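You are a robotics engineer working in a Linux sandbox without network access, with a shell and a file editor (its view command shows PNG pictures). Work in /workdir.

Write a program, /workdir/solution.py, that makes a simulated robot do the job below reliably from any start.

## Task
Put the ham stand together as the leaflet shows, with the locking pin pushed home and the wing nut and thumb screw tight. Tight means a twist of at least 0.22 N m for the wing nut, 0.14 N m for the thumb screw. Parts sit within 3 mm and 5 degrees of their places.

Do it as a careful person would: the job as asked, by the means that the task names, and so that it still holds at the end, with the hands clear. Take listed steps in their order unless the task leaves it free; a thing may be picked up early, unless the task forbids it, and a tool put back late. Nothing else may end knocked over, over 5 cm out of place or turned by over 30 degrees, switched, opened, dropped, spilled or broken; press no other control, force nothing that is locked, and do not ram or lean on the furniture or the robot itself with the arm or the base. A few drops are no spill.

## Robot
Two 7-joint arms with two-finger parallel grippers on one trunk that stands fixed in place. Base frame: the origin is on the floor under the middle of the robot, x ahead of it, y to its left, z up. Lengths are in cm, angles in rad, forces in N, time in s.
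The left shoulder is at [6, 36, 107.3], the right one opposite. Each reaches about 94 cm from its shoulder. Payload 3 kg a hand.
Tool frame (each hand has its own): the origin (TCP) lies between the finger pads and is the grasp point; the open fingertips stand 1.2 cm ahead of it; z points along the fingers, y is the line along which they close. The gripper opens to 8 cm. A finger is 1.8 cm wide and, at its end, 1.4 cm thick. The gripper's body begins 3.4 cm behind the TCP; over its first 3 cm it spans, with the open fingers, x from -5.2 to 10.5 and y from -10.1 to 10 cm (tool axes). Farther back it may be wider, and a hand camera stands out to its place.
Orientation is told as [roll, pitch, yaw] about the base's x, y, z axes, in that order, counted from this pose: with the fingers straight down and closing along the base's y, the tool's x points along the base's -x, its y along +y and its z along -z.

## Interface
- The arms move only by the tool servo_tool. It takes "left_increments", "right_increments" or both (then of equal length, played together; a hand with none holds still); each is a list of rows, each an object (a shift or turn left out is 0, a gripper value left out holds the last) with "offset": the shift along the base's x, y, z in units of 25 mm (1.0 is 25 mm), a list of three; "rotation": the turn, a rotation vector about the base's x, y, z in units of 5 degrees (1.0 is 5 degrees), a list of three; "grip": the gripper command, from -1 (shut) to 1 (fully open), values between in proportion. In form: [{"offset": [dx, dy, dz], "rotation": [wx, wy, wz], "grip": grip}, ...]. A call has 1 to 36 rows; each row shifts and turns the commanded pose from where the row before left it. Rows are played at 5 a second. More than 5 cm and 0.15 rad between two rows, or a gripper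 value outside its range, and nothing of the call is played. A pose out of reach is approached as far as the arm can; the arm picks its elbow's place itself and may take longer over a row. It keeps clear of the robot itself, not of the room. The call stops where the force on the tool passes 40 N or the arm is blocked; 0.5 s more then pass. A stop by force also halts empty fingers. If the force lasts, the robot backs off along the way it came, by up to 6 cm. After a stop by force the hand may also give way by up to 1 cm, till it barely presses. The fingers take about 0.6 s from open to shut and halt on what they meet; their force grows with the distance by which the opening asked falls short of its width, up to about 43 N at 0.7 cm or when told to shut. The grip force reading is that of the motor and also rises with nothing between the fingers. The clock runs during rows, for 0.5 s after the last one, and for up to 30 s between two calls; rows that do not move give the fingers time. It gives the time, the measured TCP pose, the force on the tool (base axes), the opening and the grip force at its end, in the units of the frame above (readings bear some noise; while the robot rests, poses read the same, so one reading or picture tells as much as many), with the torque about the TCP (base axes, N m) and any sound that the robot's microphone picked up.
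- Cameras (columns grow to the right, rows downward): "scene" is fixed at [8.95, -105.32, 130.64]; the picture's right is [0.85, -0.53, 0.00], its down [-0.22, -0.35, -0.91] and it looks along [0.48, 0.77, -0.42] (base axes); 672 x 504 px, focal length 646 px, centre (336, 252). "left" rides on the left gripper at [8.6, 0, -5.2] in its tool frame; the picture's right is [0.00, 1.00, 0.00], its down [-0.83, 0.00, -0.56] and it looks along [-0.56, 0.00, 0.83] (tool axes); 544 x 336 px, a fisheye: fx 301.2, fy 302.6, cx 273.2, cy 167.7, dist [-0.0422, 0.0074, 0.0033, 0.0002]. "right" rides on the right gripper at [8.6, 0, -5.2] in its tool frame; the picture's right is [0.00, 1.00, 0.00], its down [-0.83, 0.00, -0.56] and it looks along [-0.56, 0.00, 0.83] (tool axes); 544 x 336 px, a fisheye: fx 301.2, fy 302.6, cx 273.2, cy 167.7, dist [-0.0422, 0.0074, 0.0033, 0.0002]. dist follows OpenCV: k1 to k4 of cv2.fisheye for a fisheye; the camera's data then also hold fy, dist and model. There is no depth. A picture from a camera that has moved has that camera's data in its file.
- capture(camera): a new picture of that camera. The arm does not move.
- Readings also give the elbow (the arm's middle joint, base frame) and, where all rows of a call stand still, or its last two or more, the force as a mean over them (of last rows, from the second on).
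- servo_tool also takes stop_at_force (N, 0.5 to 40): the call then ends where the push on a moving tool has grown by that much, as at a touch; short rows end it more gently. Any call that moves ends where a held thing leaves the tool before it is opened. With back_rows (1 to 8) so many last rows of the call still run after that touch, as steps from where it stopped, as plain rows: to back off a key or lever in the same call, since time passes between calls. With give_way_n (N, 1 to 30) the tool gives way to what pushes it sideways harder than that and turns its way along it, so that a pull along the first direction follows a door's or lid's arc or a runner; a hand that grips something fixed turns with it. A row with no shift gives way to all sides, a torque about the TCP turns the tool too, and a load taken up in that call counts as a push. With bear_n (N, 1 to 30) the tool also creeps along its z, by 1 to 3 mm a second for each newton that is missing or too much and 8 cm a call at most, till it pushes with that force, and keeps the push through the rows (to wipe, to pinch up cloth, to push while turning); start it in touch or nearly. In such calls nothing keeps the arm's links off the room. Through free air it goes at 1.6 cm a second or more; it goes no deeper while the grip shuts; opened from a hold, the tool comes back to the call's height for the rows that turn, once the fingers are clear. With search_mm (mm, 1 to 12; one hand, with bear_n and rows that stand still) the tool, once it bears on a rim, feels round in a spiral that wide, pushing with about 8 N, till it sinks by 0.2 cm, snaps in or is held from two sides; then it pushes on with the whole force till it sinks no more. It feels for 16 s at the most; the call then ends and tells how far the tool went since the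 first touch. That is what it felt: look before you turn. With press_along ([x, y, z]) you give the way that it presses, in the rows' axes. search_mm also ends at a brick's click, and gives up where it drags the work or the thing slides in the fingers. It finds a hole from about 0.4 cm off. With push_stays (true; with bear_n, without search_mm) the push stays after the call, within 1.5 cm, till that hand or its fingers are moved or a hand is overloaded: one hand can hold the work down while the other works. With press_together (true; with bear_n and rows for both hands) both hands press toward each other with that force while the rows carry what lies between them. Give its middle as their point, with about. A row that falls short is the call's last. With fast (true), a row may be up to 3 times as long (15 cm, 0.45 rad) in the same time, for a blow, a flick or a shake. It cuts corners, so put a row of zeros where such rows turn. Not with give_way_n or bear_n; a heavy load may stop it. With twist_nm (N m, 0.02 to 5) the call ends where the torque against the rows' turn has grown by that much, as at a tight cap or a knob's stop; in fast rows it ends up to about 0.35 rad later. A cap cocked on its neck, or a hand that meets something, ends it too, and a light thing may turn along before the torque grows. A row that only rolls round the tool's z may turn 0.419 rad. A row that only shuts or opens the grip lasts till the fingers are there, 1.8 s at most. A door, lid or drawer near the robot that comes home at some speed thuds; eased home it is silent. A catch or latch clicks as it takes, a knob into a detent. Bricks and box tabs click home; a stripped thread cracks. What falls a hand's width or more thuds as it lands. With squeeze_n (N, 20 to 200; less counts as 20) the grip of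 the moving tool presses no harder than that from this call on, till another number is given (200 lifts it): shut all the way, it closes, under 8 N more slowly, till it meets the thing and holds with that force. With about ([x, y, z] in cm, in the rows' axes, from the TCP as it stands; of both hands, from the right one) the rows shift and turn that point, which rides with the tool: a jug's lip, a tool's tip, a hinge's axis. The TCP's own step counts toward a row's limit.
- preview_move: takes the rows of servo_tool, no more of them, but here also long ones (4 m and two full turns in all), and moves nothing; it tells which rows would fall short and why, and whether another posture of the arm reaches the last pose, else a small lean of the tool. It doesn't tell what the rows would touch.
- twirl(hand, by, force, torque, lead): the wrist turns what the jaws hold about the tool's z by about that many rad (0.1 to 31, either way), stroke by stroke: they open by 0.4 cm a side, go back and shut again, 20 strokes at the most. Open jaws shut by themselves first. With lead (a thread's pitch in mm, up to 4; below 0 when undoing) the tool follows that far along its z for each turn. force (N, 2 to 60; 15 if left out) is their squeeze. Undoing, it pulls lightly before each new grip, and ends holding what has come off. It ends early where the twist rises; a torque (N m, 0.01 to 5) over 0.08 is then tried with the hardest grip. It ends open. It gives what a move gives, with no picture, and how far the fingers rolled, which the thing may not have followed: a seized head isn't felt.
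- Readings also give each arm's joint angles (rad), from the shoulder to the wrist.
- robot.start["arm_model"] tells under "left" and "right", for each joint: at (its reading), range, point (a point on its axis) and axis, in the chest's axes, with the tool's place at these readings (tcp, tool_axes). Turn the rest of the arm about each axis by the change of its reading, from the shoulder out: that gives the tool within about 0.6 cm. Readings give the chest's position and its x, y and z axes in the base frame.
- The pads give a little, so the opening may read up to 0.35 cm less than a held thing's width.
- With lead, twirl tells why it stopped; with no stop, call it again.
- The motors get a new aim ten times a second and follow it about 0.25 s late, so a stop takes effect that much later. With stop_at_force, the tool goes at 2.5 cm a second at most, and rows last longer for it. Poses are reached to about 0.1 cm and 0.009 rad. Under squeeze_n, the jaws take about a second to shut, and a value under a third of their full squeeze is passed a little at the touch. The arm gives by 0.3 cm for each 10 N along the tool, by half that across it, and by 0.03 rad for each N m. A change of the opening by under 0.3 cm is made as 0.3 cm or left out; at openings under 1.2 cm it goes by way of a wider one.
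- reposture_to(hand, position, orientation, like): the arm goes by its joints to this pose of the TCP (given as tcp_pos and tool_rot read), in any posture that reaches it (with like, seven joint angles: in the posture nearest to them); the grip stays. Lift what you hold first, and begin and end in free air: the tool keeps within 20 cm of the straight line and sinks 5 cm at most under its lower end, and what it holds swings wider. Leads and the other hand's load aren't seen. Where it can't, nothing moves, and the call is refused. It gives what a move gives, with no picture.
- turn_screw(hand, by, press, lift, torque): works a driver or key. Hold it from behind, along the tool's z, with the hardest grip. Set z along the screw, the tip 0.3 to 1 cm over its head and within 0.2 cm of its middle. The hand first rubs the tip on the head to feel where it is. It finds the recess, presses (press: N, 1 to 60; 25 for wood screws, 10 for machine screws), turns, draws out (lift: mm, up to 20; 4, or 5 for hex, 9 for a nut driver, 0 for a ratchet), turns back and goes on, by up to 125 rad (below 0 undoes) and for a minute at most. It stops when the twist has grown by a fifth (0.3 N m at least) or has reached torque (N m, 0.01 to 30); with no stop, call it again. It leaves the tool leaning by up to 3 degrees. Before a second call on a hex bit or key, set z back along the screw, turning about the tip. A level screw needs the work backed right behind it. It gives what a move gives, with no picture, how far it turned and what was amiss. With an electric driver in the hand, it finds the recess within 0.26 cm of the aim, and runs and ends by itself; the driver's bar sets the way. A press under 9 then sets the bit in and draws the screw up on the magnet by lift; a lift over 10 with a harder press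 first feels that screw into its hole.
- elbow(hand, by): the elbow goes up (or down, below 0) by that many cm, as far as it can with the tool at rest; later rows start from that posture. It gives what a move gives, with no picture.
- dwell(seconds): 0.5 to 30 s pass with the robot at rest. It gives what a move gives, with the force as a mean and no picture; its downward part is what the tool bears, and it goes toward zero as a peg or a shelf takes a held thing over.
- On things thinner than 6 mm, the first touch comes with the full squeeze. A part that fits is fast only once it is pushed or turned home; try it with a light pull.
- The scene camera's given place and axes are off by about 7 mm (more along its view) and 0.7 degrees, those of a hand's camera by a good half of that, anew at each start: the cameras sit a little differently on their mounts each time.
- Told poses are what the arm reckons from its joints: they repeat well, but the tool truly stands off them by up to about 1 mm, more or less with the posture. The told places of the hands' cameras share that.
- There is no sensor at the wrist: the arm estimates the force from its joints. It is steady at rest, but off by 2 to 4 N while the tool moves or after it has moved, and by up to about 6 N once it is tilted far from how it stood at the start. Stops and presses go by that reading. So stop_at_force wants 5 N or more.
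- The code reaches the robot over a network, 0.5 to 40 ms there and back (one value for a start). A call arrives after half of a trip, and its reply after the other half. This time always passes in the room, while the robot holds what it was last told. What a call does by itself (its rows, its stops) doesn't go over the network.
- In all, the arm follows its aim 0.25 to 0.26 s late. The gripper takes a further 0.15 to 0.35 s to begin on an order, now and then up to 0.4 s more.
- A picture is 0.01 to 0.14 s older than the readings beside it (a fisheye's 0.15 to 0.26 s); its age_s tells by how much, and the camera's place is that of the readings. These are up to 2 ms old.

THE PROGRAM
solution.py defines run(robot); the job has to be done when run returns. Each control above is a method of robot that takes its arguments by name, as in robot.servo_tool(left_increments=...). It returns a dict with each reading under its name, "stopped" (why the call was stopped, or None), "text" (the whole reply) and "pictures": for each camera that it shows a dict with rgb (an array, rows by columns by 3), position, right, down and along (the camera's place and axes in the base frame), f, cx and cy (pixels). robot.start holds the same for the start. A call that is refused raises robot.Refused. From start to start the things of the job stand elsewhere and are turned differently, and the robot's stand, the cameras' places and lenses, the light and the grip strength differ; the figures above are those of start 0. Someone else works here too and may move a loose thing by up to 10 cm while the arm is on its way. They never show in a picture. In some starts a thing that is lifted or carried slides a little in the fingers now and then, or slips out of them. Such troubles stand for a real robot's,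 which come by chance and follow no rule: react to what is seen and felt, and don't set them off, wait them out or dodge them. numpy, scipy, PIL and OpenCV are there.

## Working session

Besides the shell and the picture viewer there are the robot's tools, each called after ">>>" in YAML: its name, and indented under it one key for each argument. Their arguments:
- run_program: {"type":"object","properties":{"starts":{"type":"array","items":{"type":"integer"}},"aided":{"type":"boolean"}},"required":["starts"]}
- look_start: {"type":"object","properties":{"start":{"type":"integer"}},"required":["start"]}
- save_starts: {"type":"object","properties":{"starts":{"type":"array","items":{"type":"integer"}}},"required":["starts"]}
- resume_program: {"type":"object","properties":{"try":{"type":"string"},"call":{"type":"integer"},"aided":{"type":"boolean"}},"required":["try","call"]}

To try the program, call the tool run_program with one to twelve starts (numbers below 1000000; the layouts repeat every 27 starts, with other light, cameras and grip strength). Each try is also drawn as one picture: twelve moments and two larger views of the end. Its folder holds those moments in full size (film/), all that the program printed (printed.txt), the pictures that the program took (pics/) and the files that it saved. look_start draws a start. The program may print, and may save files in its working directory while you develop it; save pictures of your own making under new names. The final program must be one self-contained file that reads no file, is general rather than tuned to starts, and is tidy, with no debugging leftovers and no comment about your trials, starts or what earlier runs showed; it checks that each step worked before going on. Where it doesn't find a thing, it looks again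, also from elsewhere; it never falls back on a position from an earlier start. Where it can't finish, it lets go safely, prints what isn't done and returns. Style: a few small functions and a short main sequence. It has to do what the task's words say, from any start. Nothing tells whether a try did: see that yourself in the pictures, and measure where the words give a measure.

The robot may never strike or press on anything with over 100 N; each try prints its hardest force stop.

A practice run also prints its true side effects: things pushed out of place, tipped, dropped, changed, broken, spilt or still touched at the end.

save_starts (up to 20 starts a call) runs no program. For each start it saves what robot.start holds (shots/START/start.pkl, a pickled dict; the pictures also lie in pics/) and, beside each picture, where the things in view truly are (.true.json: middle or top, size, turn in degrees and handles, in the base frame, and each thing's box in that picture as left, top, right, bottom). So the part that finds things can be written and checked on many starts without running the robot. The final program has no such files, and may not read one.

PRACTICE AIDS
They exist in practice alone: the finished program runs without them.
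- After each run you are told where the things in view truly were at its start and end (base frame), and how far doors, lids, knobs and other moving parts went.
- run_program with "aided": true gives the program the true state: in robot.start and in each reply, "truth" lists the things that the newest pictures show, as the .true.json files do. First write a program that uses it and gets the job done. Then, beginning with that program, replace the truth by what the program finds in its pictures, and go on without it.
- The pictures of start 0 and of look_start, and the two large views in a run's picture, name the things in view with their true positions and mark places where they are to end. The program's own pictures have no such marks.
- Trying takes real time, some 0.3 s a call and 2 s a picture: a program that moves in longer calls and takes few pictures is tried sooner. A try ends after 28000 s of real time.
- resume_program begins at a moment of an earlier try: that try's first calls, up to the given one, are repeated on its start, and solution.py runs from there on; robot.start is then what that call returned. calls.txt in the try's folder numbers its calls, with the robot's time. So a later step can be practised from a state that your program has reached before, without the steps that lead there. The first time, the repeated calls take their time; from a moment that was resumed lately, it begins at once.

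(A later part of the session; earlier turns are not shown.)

```bash
cd /workdir && cat src/a_geo.py src/b_parts.py
```

```text
"""Puts the ham stand together as its leaflet shows.  Lengths in cm; a pose is a 4 x 4 matrix."""
import collections
import contextlib
import functools
import itertools

import cv2
import numpy as np
from scipy.sparse.csgraph import dijkstra
from scipy.spatial import ConvexHull
from scipy.spatial.transform import Rotation

X, Y, Z = np.eye(3)


# ---------------------------------------------------------------- poses

def pose(at=(0, 0, 0), axes=None):
    out = np.eye(4)
    out[:3, 3] = at
    if axes is not None:
        out[:3, :3] = axes
    return out


def shift(x=0., y=0., z=0.):
    return pose((x, y, z))


def turn(axis, degrees):
    return pose(axes=Rotation.from_rotvec(unit(axis) * np.radians(degrees)).as_matrix())


@functools.cache
def turns(fold):
    """The turns about z after which a thing of so many folds looks alike."""
    return np.array([turn(Z, 360 * k / fold) for k in range(fold)])


def unit(v):
    return v / (np.linalg.norm(v, axis=-1, keepdims=True) + 1e-12)


def inv(p):
    return np.linalg.inv(p)


def carry(p, points):
    """Points given in the frame of a pose, or of each of many poses, in the outer frame."""
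    at = p[..., :3, 3]
    return np.asarray(points) @ np.swapaxes(p[..., :3, :3], -1, -2) + (at if p.ndim == 2 else at[..., None, :])


def nudge(p, step):
    """The pose shifted by step[:3] and turned about its own origin by the rotation vector step[3:]."""
    return pose(p[:3, 3] + step[:3], Rotation.from_rotvec(step[3:]).as_matrix() @ p[:3, :3])


def gap(a, b):
    """The step that nudges pose a into pose b."""
    return np.r_[b[:3, 3] - a[:3, 3], Rotation.from_matrix(b[:3, :3] @ a[:3, :3].T).as_rotvec()]


def apart(a, b):
    """Distance in cm and angle in degrees between two poses."""
    step = gap(a, b)
    return np.linalg.norm(step[:3]), np.degrees(np.linalg.norm(step[3:]))


def heading(p):
    return np.degrees(np.arctan2(p[1, 0], p[0, 0]))


def flat(p, height):
    """The pose made level, at a height."""
    return shift(*p[:2, 3], height) @ turn(Z, heading(p))


# ---------------------------------------------------------------- shapes

def box(x0, x1, y0, y1, z0, z1):
    return np.array(list(itertools.product((x0, x1), (y0, y1), (z0, z1))), float)


def lathe(*profile, at=np.eye(4), n=24):
    """A round body about z from (radius, height) pairs."""
    a = (np.arange(n) + .5) * 2 * np.pi / n
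    return carry(at, np.vstack([np.c_[r * np.cos(a), r * np.sin(a), np.full(n, h)] for r, h in profile]))


def prism(axis, lo, hi, *outline):
    """An outline in the other two axes, drawn out along one axis."""
    return np.array([np.insert(np.array(p, float), axis, w) for p in outline for w in (lo, hi)])


def skin(corners, step):
    """Points spread over the surface of a convex body."""
    hull = ConvexHull(corners)
    points = [hull.points[hull.vertices]]
    for triangle in hull.points[hull.simplices]:
        n = int(np.ptp(triangle, axis=0).max() / step * 2) + 1
        points.append(np.array([(i, j, n - i - j) for i in range(n + 1) for j in range(n + 1 - i)]) @ triangle / n)
    points = np.vstack(points)
    return points[np.unique(np.floor(points / step), axis=0, return_index=True)[1]]


class Convex:
    def __init__(self, points):
        self.hull = ConvexHull(points)
        self.planes = self.hull.equations[np.unique(self.hull.equations.round(4) + 0., axis=0, return_index=True)[1]]

    def depth(self, points):
        """How far points lie outside (above 0) or inside."""
        return (points @ self.planes[:, :3].T + self.planes[:, 3]).max(-1)

    def span(self, points, rays):
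        """Where rays enter and leave."""
        out = points @ self.planes[:, :3].T + self.planes[:, 3]
        rate = rays @ self.planes[:, :3].T + 1e-9
        t = -out / rate
        return np.where(rate < 0, t, 0).max(1).clip(0), np.where(rate > 0, t, 1e9).min(1)

    def edges(self, step):
        """Rows of place, direction, the normals of both faces and the length that the row stands for."""
        hull = self.hull
        for face, (corners, others) in enumerate(zip(hull.simplices, hull.neighbors)):
            for k, other in enumerate(others):
                m, n = hull.equations[[face, other], :3]
                if face < other and m @ n < .9995:
                    a, b = hull.points[np.delete(corners, k)]
                    count = max(1, round(np.linalg.norm(b - a) / step))
                    for t in (np.arange(count) + .5) / count:
                        yield np.r_[a + t * (b - a), unit(b - a), m, n, np.linalg.norm(b - a) / count]


class Solid:
    """Convex bodies less convex hollows."""

    def __init__(self, bodies, hollows=()):
        self.bodies, self.hollows = [Convex(b) for b in bodies], [Convex(h) for h in hollows]
        self.corners = np.vstack(bodies)
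        self.low, self.high = self.corners.min(0), self.corners.max(0)
        self.middle = (self.low + self.high) / 2
        self.radius = np.linalg.norm(self.corners - self.middle, axis=1).max()

    def depth(self, points):
        depth = np.min([b.depth(points) for b in self.bodies], 0)
        return np.max([depth] + [-h.depth(points) for h in self.hollows], 0)

    def hides(self, points, eye):
        rays = unit(eye - points)
        start = points + .04 * rays
        hollows = [h.span(start, rays) for h in self.hollows]
        hidden = np.zeros(len(points), bool)
        for body in self.bodies:
            enter, leave = body.span(start, rays)
            for lo, hi in hollows * 2:
                enter = np.where((lo <= enter + .01) & (hi > enter), hi, enter)
            hidden |= (leave > enter + .02) & (enter < np.linalg.norm(eye - points, axis=1))
        return hidden


class Shape(Solid):
    """A solid with the edges that a camera can see of it."""
    fold = 1

    def __init__(self, bodies, hollows=(), step=.3):
        super().__init__(bodies, hollows)
        rows = np.array([row for c in self.bodies + self.hollows for row in c.edges(step)])
        at, way, m = rows[:, :3], rows[:, 3:6], rows[:, 6:9]
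        ring = [at + .015 * (np.cos(a) * m + np.sin(a) * np.cross(way, m)) for a in np.arange(.05, 6.3, np.pi / 18)]
        filled = np.mean([self.depth(p) < 0 for p in ring], 0)
        sharp = abs(filled - .5) > .07
        keep = (filled > .02) & (filled < .98) & (sharp | ((m * rows[:, 9:12]).sum(1) > .85))
        self.rows, self.sharp = rows[keep], sharp[keep]

    def outline(self, eye):
        """The edge rows seen from a place in the shape's own frame."""
        toward = eye - self.rows[:, :3]
        rim = ((toward * self.rows[:, 6:9]).sum(1) > 0) != ((toward * self.rows[:, 9:12]).sum(1) > 0)
        rows = self.rows[self.sharp | rim]
        return rows[~self.hides(rows[:, :3], eye)]



# ---------------------------------------------------------------- the hand

HAND = [np.vstack([box(-1.9, 1.9, -10.2, 10.2, -3.5, -3.4), box(-3.1, 3.1, -10.2, 10.2, -10, -7.5)]),
        box(-5.4, -3, -1.5, 1.5, -8.6, -4.8), box(7.3, 11, -1.5, 1.5, -8.4, -4.7),
        prism(1, -1.2, 1.2, (3, -10.3), (3, -8.3), (8, -6.3), (8, -8.3))]
FINGER = [box(-.9, .9, 0, 1.4, -.45, 1.25), prism(0, -1, 1, (.3, -.45), (1.4, -.45), (2.6, -2.2), (2.6, -3.4), (.8, -3.4))]
HAND_SOLID, FINGER_SOLID = Solid(HAND), Solid(FINGER)
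HAND_SKIN = np.vstack([skin(body, 1.2) for body in HAND])
FINGER_SKIN = np.vstack([skin(body, .5) for body in FINGER])


def fingers(width):
    return [turn(Z, side) @ shift(y=width / 2) for side in (0, 180)]


def hand_points(width):
    return np.vstack([HAND_SKIN] + [carry(finger, FINGER_SKIN) for finger in fingers(width)])


# ---------------------------------------------------------------- the parts

ROUND = 12
SLACK = .8


class Kind(Shape):
    """A part that goes home along its own -z by a stroke and looks alike after one of so many folds about z.

    A pinch is where the jaws can take it: a point, the line of closing, the width there and a cost;
    a low one may also be taken so far aside, with the pads' corners.  The fingers sink a little deeper into a shallow grasp.
    A rest is a turn after which it lies still on a level top; a small part may also lean in any way.
    The first so many rests are steady enough to put it down in.  A plain part shows nothing but its rim.
    """

    def __init__(self, bodies, hollows=(), fold=1, stroke=0., pinches=(), rests=((X, 0),), steady=1, step=.2, plain=False):
        super().__init__(bodies, hollows, step)
        self.fold, self.stroke, self.steady = fold, stroke, steady
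        self.sharp &= not plain
        self.skin = np.vstack([skin(body, .8) for body in bodies])
        self.grasps = [grasp for pinch in pinches for grasp in self.grasps_at(*pinch)]
        self.rests = self.leans = [self.lowered(turn(*rest)) for rest in rests]
        if self.radius < 4.8 and len(rests) > 1:
            self.leans = [self.lowered(turn(X, tilt) @ turn(Z, spin)) for tilt in range(0, 181, 20)
                          for spin in range(0, 360 // fold if tilt % 180 else 1, 30)]

    def grasps_at(self, at, across, width, cost, aside=0.):
        """Tool poses all round a pinch at which the hand stays clear of the rest of the part."""
        points, across = hand_points(width + SLACK), unit(np.array(across))
        places = [(aside, .95), (-aside, .95)] if aside else [(0, .4), (0, .7), (0, .95)][:3 - (0 < abs(across[1]) < .3)]
        for side, angle, (x, lead) in itertools.product((1, -1), range(0, 360, 15), places):
            ahead = turn(across, angle)[:3, :3] @ unit(np.cross(across, np.cross(across, Y if across[2] > .8 else Z)))
            tool = pose(at, np.c_[np.cross(side * across, ahead), side * across, ahead]) @ shift(x, 0, -lead)
            held = carry(inv(tool), self.skin)
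            if (self.fold % 2 or across[2] or side > 0) and min(self.depth(carry(tool, points)).min(), HAND_SOLID.depth(held).min()) > .1:
                back = max(3.5, 2.5 - held[abs(held[:, 0]) < 2.2, 2].min())
                yield Grasp(tool, width, back, cost + 2 * lead ** 2, .2 * (lead > .9 and self.radius < 3))

    def lowered(self, at):
        """The part so turned, on a level top, with its middle over the origin."""
        return shift(*-carry(at, self.middle)[:2], -carry(at, self.corners)[:, 2].min()) @ at

    def headings(self, rests, degrees):
        """The rests, turned in steps to every heading that looks different."""
        poses = []
        for rest in rests:
            arc = 360 / self.fold if abs(rest[2, 2]) > .99 else 360
            count = 1 if arc == 360 / ROUND else int(np.ceil(arc / degrees))
            poses += [turn(Z, yaw) @ rest for yaw in np.arange(count) * arc / count]
        return poses


Grasp = collections.namedtuple('Grasp', 'tool width back cost sink skew', defaults=(0, 0))
RING = shift(3.05, 0, 3.72) @ turn(Y, 90)
WING = np.array([(.7, .25), (1.6, .47), (1.96, 1.38), (1.84, 2.28), (1.33, 2.28), (.7, 1.24)])


def tray(x, y, r, z):
    """A flat rectangle with rounded corners."""
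    return np.vstack([lathe((r, z), at=shift(a * (x - r), b * (y - r)), n=16) for a in (1, -1) for b in (1, -1)])


BLOCK = Kind([prism(0, -3, 3, (-1.18, 0), (1.41, 0), (1.41, 1.2), (-.38, 4.53), (-1.18, 4.53)), box(-2.48, 2.48, -.69, .69, -1.55, 0)],
             stroke=1.65, pinches=[((0, -.6, 3.7), X, 6, .3), ((0, -.4, 3), X, 6, 0), ((0, -.1, 1.8), X, 6, 0), ((0, .115, .5), Y, 2.6, 1.5)],
             rests=[(X, 0), (X, 90), (X, -118.2), (Y, 90), (Y, -90)], steady=5)
SPIKE = Kind([lathe((.54, 0), (.54, 1.6)), lathe((1.19, 1.6), (1.19, 2.8), (.5, 3.1)), lathe((.5, 3.1), (.15, 4.6))],
             fold=ROUND, stroke=1.6, pinches=[((0, 0, 2.55), Y, 2.36, 0)], rests=[(X, 0), (X, 68)], step=.15)
DISH = Kind([np.vstack([tray(5.48, 3.48, .75, 2), tray(5.35, 3.35, .65, 0)])], [np.vstack([tray(5.38, 3.38, .7, 2), tray(5.08, 3.05, .45, .12)])],
            fold=2, stroke=.5, pinches=[((0, 0, 1.3), Y, 7, 0), ((3, 0, 1.3), Y, 7, .5), ((-3, 0, 1.3), Y, 7, .5)], step=.3)
UPRIGHT = Kind([box(-2.5, 2.5, -1.5, 1.5, 0, 20), prism(1, -1.5, 1.5, (2.5, 14.07), (7.2, 18.67), (7.2, 20), (2.5, 20)),
                lathe((.31, 20), (.31, 22.13), at=shift(-.6)), lathe((.2, 20), (.2, 20.95), at=shift(2))],
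               [lathe((.52, -1.5), (.52, 1.5), at=shift(z=4.2) @ turn(X, 90))], stroke=6, step=.3,
               pinches=[((x, 0, z), Y, 3, 0) for x, z in ((1, 18.8), (-1, 18.8), (4, 18.8), (-1, 15), (-1, 11))]
               + [((0, 0, z), X, 5, 0) for z in (12.5, 9.5)] + [((0, 0, z), X, 5, 1) for z in (6, 2.5)],
               rests=[(X, 0), (X, 90), (X, -90), (Y, -90)], steady=3)
UPRIGHT.grasps += [Grasp(grasp.tool @ turn(X, skew), 3.1, grasp.back, grasp.cost + 5, 0, skew)
                   for grasp in UPRIGHT.grasps if grasp.tool[2, 2] < -.99 for skew in (-7, 7)]
PIN = Kind([lathe((.3, 0), (.435, .43), (.435, 5.47)), lathe((.8, 5.47), (.99, 6.3), (.99, 9.27), (.69, 9.7))],
           fold=ROUND, stroke=5.5, pinches=[((0, 0, 6.8), Y, 1.96, 0), ((0, 0, 8.7), Y, 1.96, 1)], rests=[(X, 90)], plain=True)
COLLAR = Kind([box(-4.75, 4.75, -1.5, 1.5, 0, .4), lathe((3.31, -1.1), (3.31, 1.1), at=RING, n=48), lathe((.96, 6.8), (.96, 7.9), at=shift(3.05))],
              [lathe((.455, 0), (.455, .4), at=shift(-2.95)), lathe((.35, 0), (.35, .4), at=shift(-.35)),
               lathe((3, -1.1), (3, 1.1), at=RING, n=48), lathe((.43, 6.3), (.43, 7.9), at=shift(3.05))],
              stroke=2.13, pinches=[((3.05, 0, 6.7), X, 2.2, 0), ((3.05, 3.1, 3.72), X, 2.2, .5), ((3.05, -3.1, 3.72), X, 2.2, .5)],
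              rests=[(X, 0), (X, 56.4), (X, -56.4), (Y, -132), (Y, 95)])
WASHER = Kind([lathe((1.225, 0), (1.225, .4))], [lathe((.45, 0), (.45, .4))],
              fold=ROUND, stroke=1.73, pinches=[((0, 0, .1), Y, 2.45, 0), ((0, 0, .4), Y, 2.45, 4)], step=.15)
NUT = Kind([lathe((.91, 0), (.755, 1.22))] + [prism(1, -.17, .17, *WING * (side, 1)) for side in (1, -1)], [lathe((.43, 0), (.43, 1.22))],
           fold=2, stroke=1.33, rests=[(X, 118.9), (X, 0), (X, 97)], steady=3, step=.12,
           pinches=[((0, 0, 1.6), X, 3.94, 0), ((0, 0, 1.35), X, 3.94, .1), ((0, 0, 1.38), X, 3.94, .5, .5),
                    ((0, 0, 1.4), (1, .2, 0), 3.92, 2), ((0, 0, 1.4), (1, -.2, 0), 3.92, 2),
                    ((0, -.47, .84), (0, .483, .875), 1.9, 2), ((0, 0, .8), Z, 1.62, 2), ((.35, 0, 1), Z, 1.85, 4)])
SCREW = Kind([lathe((.37, 0), (.37, 2.42)), lathe((.79, 2.42), (.79, 2.98)), lathe((1.49, 2.98), (1.49, 4.18))],
             fold=ROUND, stroke=2.4, pinches=[((0, 0, 3.55), Y, 2.9, 0), ((0, 0, 1.3), Y, .72, 5)], rests=[(X, 68.6), (X, 180), (X, 96)], steady=2, step=.15, plain=True)

BASE = Shape([box(-20, 20, -7.49, 7.49, 0, 2.8), box(-17.2, -9.8, -3.125, 3.125, 2.8, 7)],
             [box(-16.17, -10.83, -1.56, 1.56, 1, 7), box(-5.63, 5.63, -3.64, 3.64, 2.32, 2.8),
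              lathe((.54, -3.125), (.54, 3.125), at=shift(-13.5, 0, 5.2) @ turn(X, 90)), lathe((.65, .8), (.65, 2.8), at=shift(12.5))]
             + [box(9.94, 15.06, y - .76, y + .76, 1.1, 2.8) for y in (-4.7, 4.7)], step=.5)
BOARD = Shape([box(-17.5, 17.5, -12.5, 12.5, 0, 1.4), box(-16.1, -8.7, 5.85, 11.15, 1.4, 3.4),
               box(13.35, 15.65, 1.85, 4.15, 1.4, 2.2), box(13.35, 15.65, -4.65, -2.35, 1.4, 2.6),
               box(9.7, 10.45, -9.85, -6.15, 1.4, 2.2), box(11.15, 11.9, -9.85, -6.15, 1.4, 2.2),
               box(3.55, 6.45, -9.95, -9.15, 1.4, 3.2), box(4.35, 5.65, -3.25, -2.35, 1.4, 3.2)],
              [box(-14.98, -9.82, 6.92, 10.08, 1.4, 3.4)]
              + [box(x - 2.53, x + 2.53, 9.15, 10.65, .5, 1.4) for x in (4.5, 12.5)], step=.5)

# Where the board's holders keep their parts.
HOLDERS = {
    'first block': shift(12.5, 9.8, 2.1), 'second block': shift(4.5, 9.8, 2.1), 'spike': shift(14.5, 3, .6),
    'upright': shift(-12.4, 8.5, 1.35), 'pin': shift(5, -1.05, 3.2) @ turn(X, 90), 'washer': shift(10.8, -8, 2.2),
    'thumb screw': shift(14.5, -3.5, .4),
}

# Name: kind, the part that takes it, and its place in that part's frame; in the leaflet's order.
LEAFLET = {
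    'first block': (BLOCK, 'base', shift(12.5, -4.7, 2.83)),
    'second block': (BLOCK, 'base', shift(12.5, 4.7, 2.83) @ turn(Z, 180)),
    'spike': (SPIKE, 'base', shift(12.5, 0, 1.2)),
    'dish': (DISH, 'base', shift(0, 0, 2.32)),
    'upright': (UPRIGHT, 'base', shift(-13.5, 0, 1)),
    'pin': (PIN, 'base', shift(-13.5, 2.33, 5.2) @ turn(X, 90)),
    'collar': (COLLAR, 'upright', shift(2.35, 0, 20)),
    'washer': (WASHER, 'upright', shift(-.6, 0, 20.4)),
    'wing nut': (NUT, 'upright', shift(-.6, 0, 20.8)),
    'thumb screw': (SCREW, 'collar', shift(3.05, 0, 5.5)),
}
```

```bash
cd /workdir && cat src/c_arm.py
```

```text
# ---------------------------------------------------------------- the arms

MARGIN = 1.6
BACK = 4.


class Trouble(Exception):
    """A step did not work."""


class NoWay(Trouble):
    """An arm cannot get to a pose."""


class Thing:
    """A shape and where it is."""

    def __init__(self, name, shape, at):
        self.name, self.shape, self.pose = name, shape, at

    @property
    def middle(self):
        return carry(self.pose, self.shape.middle)

    def nudge(self, step):
        """Shifts it and turns it about its middle; an upright round part keeps its heading."""
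        step = step * (1, 1, 1, 1, 1, self.shape.fold != ROUND or abs(self.pose[2, 2]) < .95)
        self.pose = nudge(self.pose @ shift(*self.shape.middle), step) @ shift(*-self.shape.middle)


def clearance(points, things, radii=0., far=3.):
    """For each set of points, or of balls, how far it stays from the things; no more than far is told."""
    flat, radii = points.reshape(-1, 3), np.broadcast_to(radii, points.shape[:-1]).ravel()
    least, low, high = np.full(len(flat), far), points.min(-2), points.max(-2)
    reach = far + radii.max()
    for thing in things:
        corners = carry(thing.pose, thing.shape.corners)
        lo, hi = corners.min(0) - reach, corners.max(0) + reach
        near = np.flatnonzero(np.repeat(((high > lo) & (low < hi)).all(-1), points.shape[-2]))
        near = near[((flat[near] > lo) & (flat[near] < hi)).all(1)]
        if len(near):
            least[near] = np.minimum(least[near], thing.shape.depth(carry(inv(thing.pose), flat[near])) - radii[near])
    return least.reshape(points.shape[:-1]).min(-1)


class Chain:
    """The kinematics of one arm, for many postures at once."""
    RADII = np.array([6.5, 5.5, 5.5, 6.5, 6.2, 6.5, 6.8, 6.8, 8.5])

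    def __init__(self, start, side):
        model, chest = start['arm_model'][side], pose(start['chest position'], np.transpose(start['chest axes']))
        self.at, (self.low, self.high) = np.array(model['at']), np.transpose(model['range'])
        self.points, self.axes = carry(chest, model['point']), unit(np.array(model['axis']) @ chest[:3, :3].T)
        self.tool, self.mirror = read_pose(start, side), np.sign(self.axes[0, 2])
        self.low, self.high = self.low + (.2, .1, 1.5, .55, .9, .9, .12), self.high - (.2, .1, 1.5, .15, .9, .15, .12)

    def forward(self, q):
        """The tool's poses, and a point and the axis of each joint."""
        frame, points, axes = np.tile(np.eye(4), (len(q), 1, 1)), [], []
        for point, axis, angle in zip(self.points, self.axes, (q - self.at).T[..., None, None]):
            points.append(carry(frame, point[None])[:, 0])
            axes.append(frame[:, :3, :3] @ axis)
            spin = np.zeros((4, 4))
            spin[:3] = np.c_[np.cross(np.eye(3), axis), np.cross(point, axis)]
            frame = frame @ (np.eye(4) + np.sin(angle) * spin + (1 - np.cos(angle)) * (spin @ spin))
        return frame @ self.tool, np.stack(points, 1), np.stack(axes, 1)

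    def seed(self, tools):
        """Elbow-up postures that point the arm at the tools and roll the hand like them."""
        way = tools[:, :3, 3] - 20 * tools[:, :3, 2] - self.points[0]
        q = np.tile([0, .4, 0, 1.7, 0, 1.5, 0], (len(tools), 1))
        q[:, 0] = np.arctan2(way[:, 1], way[:, 0]) * self.mirror
        now, _, axes = self.forward(q)
        spin = tools[:, :3, :3] @ np.swapaxes(now[:, :3, :3], 1, 2)
        sine = (axes[:, 6] * np.cross(np.swapaxes(now[:, :3, :3], 1, 2), np.swapaxes(tools[:, :3, :3], 1, 2)).sum(1)).sum(1)
        cosine = np.trace(spin, axis1=1, axis2=2) - (now[:, :3, 2] * tools[:, :3, 2]).sum(1)
        middle = (self.low[6] + self.high[6]) / 2
        q[:, 6] = (np.arctan2(sine, cosine) - middle + np.pi) % (2 * np.pi) + middle - np.pi
        return q

    def solve(self, tools, q=None, pull=.1, rounds=16):
        """Postures that come nearest to the tool poses, and the strain in each: infinite where it falls short."""
        q = self.seed(tools) if q is None else np.array(np.broadcast_to(q, (len(tools), 7)))
        for left in range(rounds, -1, -1):
            now, points, axes = self.forward(q)
            miss = np.c_[(tools - now)[:, :3, 3] / 30, np.cross(now[:, :3, :3], tools[:, :3, :3], axis=1).sum(2) / 2]
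            if left:
                rates = np.concatenate([np.cross(axes, now[:, None, :3, 3] - points) / 30, axes], 2)
                ease = -pull * (left > 4) * q * (0, 0, 1, 0, .5, 0, 0)
                wanted = miss - (ease[:, None] @ rates)[:, 0]
                rates = rates * np.where((q <= self.low) | (q >= self.high), .1 if left % 4 else 1, 1)[..., None]
                step = ease + (rates @ np.linalg.solve(np.swapaxes(rates, 1, 2) @ rates + .003 * np.eye(6), wanted[..., None]))[..., 0]
                q = (q + step / np.maximum(1, abs(step).max(1, keepdims=True) / .4)).clip(self.low, self.high)
        room = np.minimum(q - self.low, self.high - q)
        strain = ((1 - room / .4).clip(0) ** 2).sum(1) + .3 * (q[:, 2] ** 2 + q[:, 4] ** 2)
        facing = (now[:, :3, :3] * tools[:, :3, :3]).sum((1, 2)) > 2
        return q, np.where((np.linalg.norm(miss, axis=1) < .003) & facing, strain, np.inf)

    def balls(self, q):
        """Where the balls lie that enclose the wrist and the forearm."""
        tool, points, axes = self.forward(q)
        forearm = [points[:, 5] + self.mirror * (inward * axes[:, 5] - back * axes[:, 4])
                   for back, inward in ((0, 0), (0, 7.5), (9, 6.5), (19, 2), (28, 0))]
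        return np.stack([tool[:, :3, 3] - back * tool[:, :3, 2] for back in (14, 19, 25)] + forearm + [points[:, 3]], 1)


def read_pose(reply, side):
    return pose(reply[side + '_tcp_pos'], Rotation.from_euler('xyz', reply[side + '_tool_rot']).as_matrix()) @ turn(Y, 180)


def row_for(a, b):
    step = gap(a, b)
    return dict(offset=list(step[:3] / 2.5), rotation=list(np.degrees(step[3:]) / 5))


def jaws(width):
    return dict(grip=float(np.clip(width / 4 - 1, -1, 1)))


class Arm:
    """One arm: its latest readings, what it holds, and its moves."""

    def __init__(self, robot, side):
        self.robot, self.side, self.chain = robot, side, Chain(robot.start, side)
        self.aim = self.held = self.hold = self.leg = None
        self.shunned = []
        self.note(robot.start)
        lens = robot.start['pictures'][side]
        self.mount = inv(self.tool) @ pose(lens['position'], Rotation.from_matrix(np.c_[lens['right'], lens['down'], lens['along']]).as_matrix())

    def note(self, reply):
        side = self.side
        self.tool, self.width = read_pose(reply, side), reply[side + '_grip_width']
        self.joints = np.array(reply[side + '_joint angles'])
        self.swung = abs(self.joints[2])
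        if self.swung > np.pi / 2:      # the same posture, told with the upper arm not rolled over
            self.joints[:3] = self.joints[:3] * (1, -1, 1) - np.pi * np.sign(self.joints[:3]) * (1, 0, 1)
        if self.held:
            self.held.pose = self.tool @ self.hold
            if self.width < self.leg.grasp.width - .55:
                name, self.held = self.held.name, None
                raise Trouble('the %s has slipped out' % name)
        return reply

    def play(self, rows, **options):
        return self.note(self.robot.servo_tool(**{self.side + '_increments': rows}, **options))

    def follow(self, poses, **options):
        """Takes the tool through poses that lie a row apart.  Tells why it was stopped, if it was."""
        for first in range(0, len(poses), 36):
            piece = list(poses[first:first + 36])
            rows = [row_for(a, b) for a, b in zip([self.tool if first == 0 else poses[first - 1]] + piece, piece)]
            stopped = self.play(rows, **options)['stopped']
            if stopped:
                return stopped

    def move(self, to, step=2., **options):
        """A straight move."""
        return self.follow(between([self.tool, to], step), **options)

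    def settle(self, to):
        """Goes to a pose near by as exactly as the joints' steps allow."""
        for _ in range(5):
            self.move(to, step=.4)
            if apart(self.tool, to)[0] < .045:
                break

    def bear(self, way, newtons, rows=8, **options):
        """Creeps on till the hand pushes with a force."""
        return self.play([{}] * rows, bear_n=newtons, press_along=list(way), **options)

    def twist(self, count):
        """The torque about the upright, as a mean of some readings at rest."""
        return np.mean([self.robot.dwell(seconds=.5)[self.side + '_wrist_torque'][2] for _ in range(count)])

    def roll(self, degrees, before=(), after=(), **options):
        """Turns the tool clockwise about the upright."""
        count = int(abs(degrees) / 8) + 1
        return self.play([*before, *[row_for(np.eye(4), turn(Z, -degrees / count))] * count, *after], **options)['stopped']

    def wrist_room(self):
        """How many degrees the tool can still roll about its own z: back and on."""
        return sorted(np.degrees(self.chain.mirror * (limit[6] - self.joints[6])) for limit in (self.chain.low, self.chain.high))

    def grip(self, width, **options):
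        self.play([jaws(width), {}], **options)

    def body(self, tool=None):
        """This arm as a thing in the other one's way: as it stands, or as it would at a tool pose, with some margin."""
        tool, q, margin = (self.tool, self.joints[None], 0) if tool is None else (tool, self.chain.solve(tool[None])[0], 1)
        balls = carry(inv(tool), self.chain.balls(q)[0])
        cube = lathe((.5, -1), (1.05, -.45), (1.05, .45), (.5, 1), n=8)
        bodies = HAND + [carry(finger, body) for finger in fingers(self.width) for body in FINGER]
        return Thing(self.side + ' arm', Solid(bodies + [at + r * cube for at, r in zip(balls, self.chain.RADII + margin)]), tool)

    def room(self, q, things, tools=None, width=None):
        """The clearance of the arm, and of what it holds, in each of these postures."""
        points = hand_points(self.width if width is None else width)
        if self.held:
            points = np.vstack([points, carry(self.hold, self.held.shape.skin)])
        tools = self.chain.forward(q)[0] if tools is None else tools
        return np.minimum(clearance(carry(tools, points), things), clearance(self.chain.balls(q), things, self.chain.RADII))

    def route(self, to, end, things):
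        """The shortest clear chain of straight joint moves to a posture, by way of postures round both ends and high between them."""
        scattered = np.random.default_rng(0).normal((-.5, 0, 1), 1, (60, 3)) * np.linspace(1.5, 9, 60)[:, None]
        offsets = np.vstack([np.outer((3, 6, 10, 15, 22, 30), Z), scattered])
        middle = (self.joints + end) / 2
        high = shift(-8, 0, 20) @ self.chain.forward(middle[None])[0][0]
        nodes = np.vstack([self.chain.solve(np.array([shift(*offset) @ at for offset in offsets[::k]]), q)[0]
                           for at, q, k in ((self.tool, self.joints, 1), (to, end, 1), (high, middle, 3))])
        nodes = np.vstack([self.joints, end, nodes[self.room(nodes, things) > MARGIN]])
        rooms = self.room(nodes, things)
        rooms[:2] -= .1 + abs(rooms[:2]) / 2
        lengths = np.linalg.norm((nodes[:, None] - nodes) * (1, 1, .7, .7, .4, .4, .2), axis=2) + .1
        if self.held:       # should it slip, it must not fall far nor off the table
            x, _, z = self.chain.forward(nodes)[0][:, :3, 3].T
            risk = (z - z[:2].min()).clip(0) / 8 + (x[:2].min() + 2 - x).clip(0) / 2
            lengths *= 1 + risk[:, None] + risk

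        @functools.cache
        def clear(a, b):
            way = abs(nodes[b] - nodes[a]).max()
            share = np.linspace(0, 1, int(way / .03) + 3)
            needed = np.minimum(np.minimum(rooms[a] + 3 * way * share, rooms[b] + 3 * way * (1 - share)), MARGIN - .1)
            q = nodes[a] + share[:, None] * (nodes[b] - nodes[a])
            return all((self.room(q[k::3], things) >= needed[k::3]).all() for k in (1, 0, 2))

        for _ in range(600):
            before, path = dijkstra(lengths, indices=0, return_predecessors=True)[1], [1]
            if before[1] < 0:
                break
            while path[0]:
                path.insert(0, before[path[0]])
            edges = sorted(zip(path, path[1:]), key=lambda edge: rooms[list(edge)].min())
            blocked = next((edge for edge in edges if not clear(*edge)), None)
            if not blocked:
                return nodes[path]
            lengths[blocked] = 0
            lengths[:, [node for node in blocked if node > 1]] *= 1.1
        raise NoWay('the %s arm finds no free way' % self.side)

    def travel(self, to, things):
        """Goes to a pose round whatever is in the way."""
        for _ in range(3):
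            (end,), (strain,) = self.chain.solve(to[None], self.chain.solve((to @ shift(z=BACK))[None])[0], pull=0)
            if np.isinf(strain):
                raise NoWay('the %s arm cannot reach' % self.side)
            corners, poses = self.route(to, end, things), [self.tool]
            for a, b in zip(corners, corners[1:]):
                tools = self.chain.forward(np.linspace(a, b, 30))[0]
                errors = np.linspace(gap(tools[0], poses[-1]), gap(tools[-1], to) * (b == end).all(), 30)
                poses += between([nudge(*pair) for pair in zip(tools, errors)], 3.)
            stopped = self.follow(poses[1:])
            if stopped:
                raise Trouble(stopped)
            distance, angle = apart(self.tool, to)
            if distance < .4 and angle < 2:
                return
        raise NoWay('the %s arm falls short' % self.side)


def between(poses, step):
    """Poses along a path, at most step cm and 7 degrees apart and closer at its ends; the first is left out."""
    steps = np.array([gap(a, b) for a, b in zip(poses, poses[1:])])
    along = np.r_[0, np.cumsum(np.maximum(np.linalg.norm(steps[:, :3], axis=1) / step, np.linalg.norm(steps[:, 3:], axis=1) / .12) + 1e-6)]
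    for count in itertools.count(max(1, int(along[-1]))):
        pace = np.minimum(np.minimum(np.arange(count) + 1, count - np.arange(count)) * max(.3, .6 / step), 1)
        if pace.sum() >= along[-1]:
            break
    places = np.interp(np.cumsum(pace) / pace.sum() * along[-1], along, np.arange(len(poses)))
    return [nudge(poses[k], steps[k] * (place - k)) for place in places for k in [min(int(place), len(steps) - 1)]]
```

```bash
cd /workdir && cat src/d_see.py src/e_plan.py
```

```text
# ---------------------------------------------------------------- seeing

FAINT, UNSEEN, SEEN, SURE = .22, .26, .32, .42
DICE = np.random.default_rng(0).normal(size=(1500, 6)) * np.linspace(0, 1, 1500)[:, None] ** .15


class View:
    """A picture from a hand's camera, taken at rest."""

    def __init__(self, arm):
        arm.note(arm.robot.dwell(seconds=.5))
        self.lens = arm.robot.capture(camera=arm.side)['pictures'][arm.side]
        self.arm, self.tool, self.error = arm, arm.tool, np.zeros(6)
        self.blinds = [Thing('finger', FINGER_SOLID, arm.tool @ finger) for finger in fingers(arm.width)]
        self.image = cv2.GaussianBlur(255 * (self.lens['rgb'].astype(np.float32) / 255) ** 1.5, (0, 0), .7)
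        self.size = np.array(self.image.shape[1::-1])
        self.discount([])

    @property
    def camera(self):
        return nudge(self.tool @ self.arm.mount, self.error) if self.error.any() else self.tool @ self.arm.mount

    def project(self, x, y, z):
        """The columns and rows of points that are given in the camera's frame."""
        lens, r = self.lens, np.sqrt(x * x + y * y) + 1e-6
        angle = np.arctan2(r, z)
        square, bent = np.minimum(angle, 1.3) ** 2, 0
        for k in lens['dist'][::-1]:
            bent = (bent + float(k)) * square
        bent = (bent + 1) * angle / r
        return x * bent * float(lens['f']) + float(lens['cx']), y * bent * float(lens['fy']) + float(lens['cy'])

    def pixels(self, points):
        return np.stack(self.project(*carry(inv(self.camera), points).T), -1)

    def covers(self, points, margin):
        pixels = self.pixels(points)
        return ((pixels > -margin) & (pixels < self.size - 1 + margin)).all(-1)

    def sees(self, points, others):
        """Which of the points are in the picture and not hidden."""
        eye, seen = self.camera[:3, 3], self.covers(points, -4)
        rays = unit(points - eye)
        for other in list(others) + self.blinds:
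            to = other.middle - eye
            near = np.flatnonzero(seen & (to @ to - (rays @ to) ** 2 < other.shape.radius ** 2))
            if len(near):
                back = inv(other.pose)
                seen[near] = ~other.shape.hides(carry(back, points[near]), carry(back, eye))
        return seen

    def outline(self, thing, others=None):
        """The points of a thing's edges that it and the others don't hide, their pixels, the edges' normals and lengths."""
        rows = thing.shape.outline(carry(inv(thing.pose), self.camera[:3, 3]))
        if others is not None:
            rows = rows[self.sees(carry(thing.pose, rows[:, :3]), [other for other in others if other is not thing])]
        points = carry(thing.pose, rows[:, :3])
        pixels = self.pixels(points)
        along = (self.pixels(points + .01 * rows[:, 3:6] @ thing.pose[:3, :3].T) - pixels) * 100
        return points, pixels, unit(along)[:, ::-1] * (1, -1), np.linalg.norm(along, axis=1) * rows[:, 12]

    def offsets(self, pixels, normals, reach):
        """How far along each normal the picture has its edge, and how clear that is, from 0 to 1."""
        steps = np.arange(-reach - 1, reach + 1.01, .5)
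        lines = pixels[:, None] + steps[:, None] * normals[:, None]
        lines = [(lines + k * normals[:, None, ::-1] * (1, -1)).astype(np.float32) for k in (-1, 0, 1)]
        profile = np.mean([cv2.remap(self.image, line, None, cv2.INTER_LINEAR, borderMode=cv2.BORDER_REPLICATE) for line in lines], 0)
        slope = np.linalg.norm(profile[:, 2:] - profile[:, :-2], axis=2) / (2 * np.sqrt(profile.mean((1, 2)) + 8))[:, None]
        peak = (slope[:, 1:-1] >= slope[:, :-2]) & (slope[:, 1:-1] > slope[:, 2:])
        merit = peak * np.sqrt(slope[:, 1:-1]) * np.exp(-(steps[2:-2] / reach) ** 2)
        row, best = np.arange(len(pixels)), merit.argmax(1)
        a, b, c = (slope[row, best + k] for k in range(3))
        offset = steps[best + 2] + (.25 * (a - c) / np.minimum(a - 2 * b + c, -1e-6)).clip(-.5, .5)
        return offset, (merit[row, best] > 0) * (b > .12) * b / (b + .4)

    def discount(self, things):
        """Leaves what these things cover out of the edge maps; of a wide slab, only its rim."""
        self.maps, self.covered = {}, np.zeros(self.size[::-1], np.uint8)
        for thing in things + self.blinds:
            for body in thing.shape.bodies:
                corners = carry(thing.pose, body.hull.points)
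                if body.hull.area > 1000:
                    _, pixels, normals, lengths = self.outline(thing, [])
                    ends = pixels[:, None] + (lengths[:, None] * normals[:, ::-1] * (1, -1))[:, None] * [[-.5], [.5]]
                    cv2.polylines(self.covered, ends.round().astype(np.int32), False, 1, 2)
                elif self.covers(corners, 20).any():
                    rim = cv2.convexHull(self.pixels(corners).round().astype(np.int32))
                    cv2.polylines(cv2.fillConvexPoly(self.covered, rim, 1), [rim], True, 1, 2)

    def edge_maps(self, reach):
        """For eight directions: how much more of such an edge lies within reach of a pixel than is usual there."""
        if reach not in self.maps:
            rows, columns = np.gradient(self.image, axis=(0, 1))
            square = ((columns + 1j * rows) ** 2).sum(2) / (cv2.blur(self.image.mean(2), (9, 9)) + 8)
            slope, angle = np.sqrt(abs(square)).astype(np.float32), np.angle(square) / 2
            grid, across = np.mgrid[:self.size[1], :self.size[0]][::-1], np.array([np.cos(angle), np.sin(angle)])
            crest = np.all([slope >= cv2.remap(slope, *(grid + k * across).astype(np.float32), cv2.INTER_LINEAR) for k in (1, -1)], 0)
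            maps, crest = [], crest & (self.covered == 0)
            for way in np.arange(8) * np.pi / 8:
                edges = crest * (slope > .12) * slope / (slope + .4) * np.exp(-6 * np.sin(angle - way) ** 2)
                near = cv2.dilate(edges.astype(np.float32), cv2.getStructuringElement(cv2.MORPH_ELLIPSE, (2 * reach - 1,) * 2))
                maps.append(cv2.GaussianBlur(near, (0, 0), .3 + reach / 3) - .7 * cv2.GaussianBlur(near, (0, 0), 4 * reach) - .03)
            self.maps[reach] = np.pad((np.array(maps) * (self.covered == 0))[:, 2:-2, 2:-2], ((0, 0), (2, 2), (2, 2)))
        return self.maps[reach]

    def matches(self, thing, steps, blur, count, others=None):
        """The edge maps' values at so many points of a thing's outline, after each of many small steps of it."""
        points, _, normals, lengths = self.outline(thing, others)
        if lengths.sum() < 20:
            return np.zeros((len(steps), 0), np.float32)
        picks = np.searchsorted(np.cumsum(lengths), np.arange(.5, count) / count * lengths.sum())
        points, ways = points[picks], np.round(np.arctan2(*normals[picks].T[::-1]) * 8 / np.pi).astype(np.int32) % 8
        back, (width, height) = inv(self.camera), map(int, self.size)
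        maps = self.edge_maps(int(np.clip(blur * self.lens['f'] / np.linalg.norm(carry(back, thing.middle)) + 1, 2, 5)))
        rates = np.concatenate([np.tile(np.eye(3)[:, None], (1, count, 1)), np.cross(np.eye(3)[:, None], points - thing.middle)])
        rates = np.concatenate([rates @ back[:3, :3].T, carry(back, points)[None]]).transpose(2, 0, 1)
        columns, rows = self.project(*np.c_[steps, np.ones(len(steps))].astype(np.float32) @ rates.astype(np.float32))
        columns, rows = ((at + .5).clip(0, most - 1).astype(np.int32) for at, most in ((columns, width), (rows, height)))
        return maps.take((ways * height + rows) * width + columns)


def merits(thing, steps, views, *options):
    """How strongly the pictures speak for a thing after each of many steps."""
    values = np.hstack([np.zeros((len(steps), 0), np.float32)] + [view.matches(thing, steps, *options) for view in views])
    return values.sum(1) / np.sqrt((values != 0).sum(1) + 40)


def search(shape, poses, spots, step, views, count):
    """So many different poses, out of all poses at all spots, in which a shape matches the pictures best."""
    found, best = [], []
    cells = np.unique(np.floor((spots - spots.min(0, initial=1e3)) / max(13, 1.2 * shape.radius)), axis=0, return_inverse=True)[1]
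    for near in (spots[cells == cell] for cell in set(cells)):
        seeing = [view for view in views if view.covers(near, 0).any()]
        for at in poses:
            scores = merits(Thing('', shape, shift(*near.mean(0)) @ at), np.c_[near - near.mean(0), 0 * near], seeing, .6 * step, 40)
            found += [(scores[k], near[k], at) for k in np.argsort(-scores)[:3]]
    for _, spot, at in sorted(found, key=lambda entry: -entry[0]):
        if all(mismatch(shape, shift(*spot) @ at, other) > 2.5 * step for other in best):
            best.append(shift(*spot) @ at)
            if len(best) == count:
                break
    return best


def mismatch(shape, a, b):
    """How far at most the corners of a shape in one pose are from any in another."""
    corners = shape.corners[::1 + len(shape.corners) // 24]
    return np.linalg.norm(carry(a, corners)[:, None] - carry(b, shape.corners), axis=2).min(1).max()


def spread(shifts, turns, frame=np.eye(4)):
    """How far a pose may be off: cm along the axes of a frame and degrees about them."""
    return np.kron(np.eye(2), frame[:3, :3]) * np.r_[np.broadcast_to(shifts, 3), np.radians(np.broadcast_to(turns, 3))]


def rough_fit(thing, loose, views, others):
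    """Moves a thing, within its spread, to about where its edges match the pictures best."""
    x = np.zeros(6)
    for scale in (1.3, .6, .3):
        steps = scale * DICE
        scores = merits(thing, steps @ loose.T, views, .3 * scale * abs(loose[:3]).max(), 100, others) - .03 * ((x + steps) ** 2).sum(1)
        x += steps[scores.argmax()]
        thing.nudge(loose @ steps[scores.argmax()])


def fit(loose, views, others, reaches=(4, 3, 2, 1.5), calibrate=False):
    """Moves things, given with their spreads, until their edges lie on those in the pictures.

    Each outline may look a little swollen, and the cameras' mounts are fitted too if asked.
    Tells for each thing how well it agrees, from 0 to 1; one that is out of sight gets a middling score.
    """
    arms = list(dict.fromkeys(view.arm for view in views)) if calibrate else []
    spreads = dict(loose) | {view: spread(.04, .05) for view in views[len(views) == 1:]} | {arm: spread(.5, .6) for arm in arms}
    columns = {key: slice(6 * k, 6 * k + 6) for k, key in enumerate(spreads)}
    x, scores = np.zeros(6 * len(spreads) + len(loose)), np.full(len(loose), UNSEEN)
    for reach in reaches:
        parts = []
        for view, (k, thing) in itertools.product(views, enumerate(loose)):
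            points, pixels, normals, lengths = view.outline(thing, others)
            if len(points):
                pull = np.stack([((view.pixels(points + .01 * e) - pixels) * normals).sum(1) * 100 for e in np.eye(3)], 1)
                rates = np.zeros((len(points), len(x)))
                rates[:, -1 - k] = .6 * np.tanh(((pixels - pixels.mean(0)) * normals).sum(1) / 3)
                about_eye = -np.c_[pull, np.cross(points - view.camera[:3, 3], pull)]
                for key, rate in ((thing, np.c_[pull, np.cross(points - thing.middle, pull)]), (view, about_eye),
                                  (view.arm, about_eye @ np.kron(np.eye(2), view.tool[:3, :3]))):
                    if key in spreads:
                        rates[:, columns[key]] = rate @ spreads[key]
                parts.append((rates, *view.offsets(pixels, normals, reach), np.minimum(lengths / 4, 1), np.full(len(points), k)))
        if not parts:
            break
        rates, offsets, clear, lengths, owners = map(np.concatenate, zip(*parts))
        step = np.zeros(len(x))
        for _ in range(6):
            weights = clear * lengths / (1 + ((offsets - rates @ step) / (reach / 3)) ** 2) ** 2
            step = np.linalg.solve(rates.T @ (rates * weights[:, None]) + np.eye(len(x)), rates.T @ (weights * offsets) - x)
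        x[:-len(loose)] += step[:-len(loose)]
        for key in spreads:
            change = spreads[key] @ step[columns[key]]
            if key in loose:
                key.nudge(change)
            elif key in arms:
                key.mount = nudge(key.mount, change)
            else:
                key.error = key.error + change
        hits = clear * lengths * np.exp(-(offsets - rates @ step) ** 2)
        scores = (np.bincount(owners, hits, len(loose)) + 8 * UNSEEN) / (np.bincount(owners, lengths, len(loose)) + 8)
    for view in views:
        view.error = np.zeros(6)
    return scores


# ---------------------------------------------------------------- planning

Stop = collections.namedtuple('Stop', 'pose way cost fold', defaults=(0, None))
Leg = collections.namedtuple('Leg', 'cost arm grasp source target')
NO_LEG = Leg(np.inf, None, None, None, None)
LIFT = 3.5 * Z


def tool_costs(arm, tools, widths, way, things, backs=BACK):
    """The cost of bringing the open hand to each pose from so far behind, and of drawing it away along the way."""
    widths, behind = np.broadcast_to(widths, len(tools)), tools.copy()
    behind[:, :3, 3] -= np.reshape(backs, (-1, 1)) * tools[:, :3, 2]
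    costs, least, tight = np.full(len(tools), np.inf), np.ones(len(tools)), np.zeros(len(tools))
    good = np.flatnonzero(tools[:, 2, 2] < .1)
    if len(good):
        good = good[clearance(carry(tools[good], np.vstack(HAND)), things, far=.5) > .08]
    q = np.zeros((len(tools), 7))
    if len(good):
        q[good], costs[good] = arm.chain.solve(tools[good])
    for moved in (tools, behind, shift(*way) @ tools, tools @ shift(z=-BACK / 3), shift(*.4 * unit(way)) @ tools):
        for width in set(widths[np.isfinite(costs)]):
            good = np.flatnonzero(np.isfinite(costs) & (widths == width))
            there, strain = arm.chain.solve(moved[good], q[good], pull=0, rounds=4)
            room = np.minimum(clearance(carry(moved[good], hand_points(width + SLACK)), things, far=.6),
                              clearance(arm.chain.balls(there), things, arm.chain.RADII, far=.6))
            least[good] = np.minimum(least[good], room + .4 * (moved is tools))
            tight[good] = np.maximum(tight[good], .1 - room)
            costs[good] = np.where(room > -.08, np.maximum(costs[good], strain), np.inf)
    good = np.flatnonzero(np.isfinite(costs))
    if len(good):
        costs[good] += 3 * (clearance(carry(shift(z=5) @ behind[good], HAND_SKIN), things, far=1.) < 1)
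    for tool in arm.shunned:
        costs += 8 * np.exp(-((tools - tool) ** 2 * (4, 4, 4, .05)).sum((1, 2)))
    return costs + 1.5 * (1 + tools[:, 2, 2]) + 8 * (1 - least / .6).clip(0) ** 2 + 100 * tight


def visit(arm, kind, stop, grasps, things):
    """What it costs an arm to hold a part at a stop by each grasp, in its camera's sight, and the best of the like poses of the part."""
    likes = stop.pose @ turns(stop.fold or kind.fold)
    tools = (likes @ np.array([grasp.tool for grasp in grasps])[:, None]).reshape(-1, 4, 4)
    widths, backs = np.repeat([(grasp.width, grasp.back + .5) for grasp in grasps], len(likes), axis=0).T
    costs = tool_costs(arm, tools, widths, stop.way, things, backs)
    good, sight = np.isfinite(costs), np.linspace(arm.mount[:3, 3], (3, 0, -1.8), 8)
    for width in set(widths[good]):
        these = good & (widths == width)
        shut = carry(tools[these], hand_points(width - .15)[len(HAND_SKIN):])
        costs[these] += np.where(clearance(shut, [thing for thing in things if thing.shape is not kind], far=.1) < -.08, np.inf, 0)
    if good.any():
        costs[good] += 3 * (clearance(carry(shift(*stop.way) @ tools[good], sight), things, far=.7) < .7)
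    costs = costs.reshape(-1, len(likes))
    return costs.min(1) + [grasp.cost for grasp in grasps], likes[costs.argmin(1)]


def righted(grasp):
    """A skew grasp as it is once the jaws have squared the part up."""
    return grasp._replace(tool=grasp.tool @ turn(X, -grasp.skew), skew=0) if grasp.skew else grasp


def plan(arms, kind, source, target, waysides, things, hands):
    """The first carry of the cheapest chain found that takes a part by wayside stops to a target, where one of the hands holds it."""
    tables = collections.defaultdict(lambda: np.full(len(kind.grasps), np.nan))

    def costs(arm, stop, which):
        table = tables[arm, id(stop)]
        new = which[np.isnan(table[which])]
        if len(new):
            table[new] = visit(arm, kind, stop, [kind.grasps[k] if stop is source else righted(kind.grasps[k]) for k in new], things)[0]
        return table[which]

    def carry_by(arm, a, b):
        which = np.arange(len(kind.grasps))
        which = which[np.isfinite(costs(arm, b if b is target else a, which))]
        if not len(which):
            return NO_LEG
        total = costs(arm, a, which) + costs(arm, b, which) + b.cost
        return Leg(total.min(), arm, kind.grasps[which[total.argmin()]], a, b)

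    def leg(a, b):
        return min((carry_by(arm, a, b) for arm in (hands if b is target else arms)), key=lambda option: option.cost)

    first = leg(source, target)
    best, ahead, behind = first.cost, [], []
    for count, stop in enumerate(waysides):
        if best < 6 + count / 6:
            break
        ahead.append(leg(source, stop))
        behind.append(leg(stop, target))
        if ahead[-1].cost + behind[-1].cost < best:
            best, first = ahead[-1].cost + behind[-1].cost, ahead[-1]
    if best < np.inf:
        return first
    ahead, behind = (sorted((a for a in legs if a.cost < np.inf), key=lambda a: a.cost) for legs in (ahead, behind))
    for a, b in sorted(itertools.product(ahead, behind), key=lambda pair: pair[0].cost + pair[1].cost):
        if leg(a.target, b.source).cost < np.inf:
            return a
    return NO_LEG


def waysides(kind, tops, things):
    """Free places on level tops where a part can be put down for a new grasp; the handiest first."""
    stops = []
    for top, spots in tops:
        for spot, rest in itertools.product(spots, kind.headings(kind.rests[:kind.steady], 30)):
            at = top.pose @ shift(*spot) @ rest
            points = carry(at, kind.skin)
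            feet = carry(inv(top.pose), points[points[:, 2] < points[:, 2].min() + .1]) - spot
            borne = feet[top.shape.depth(feet + spot - .2 * Z) < 0]
            steady = len(borne) == len(feet) or len(borne) > 2 and (borne.min(0)[:2] < -1.2).all() and (borne.max(0)[:2] > 1.2).all()
            if steady and clearance(points[None] + .7 * Z, things)[0] > .6:
                stops.append(Stop(at, LIFT, 2 + np.hypot(at[0, 3] - 55, at[1, 3]) / 20))
    return sorted(stops, key=lambda stop: stop.cost)
```

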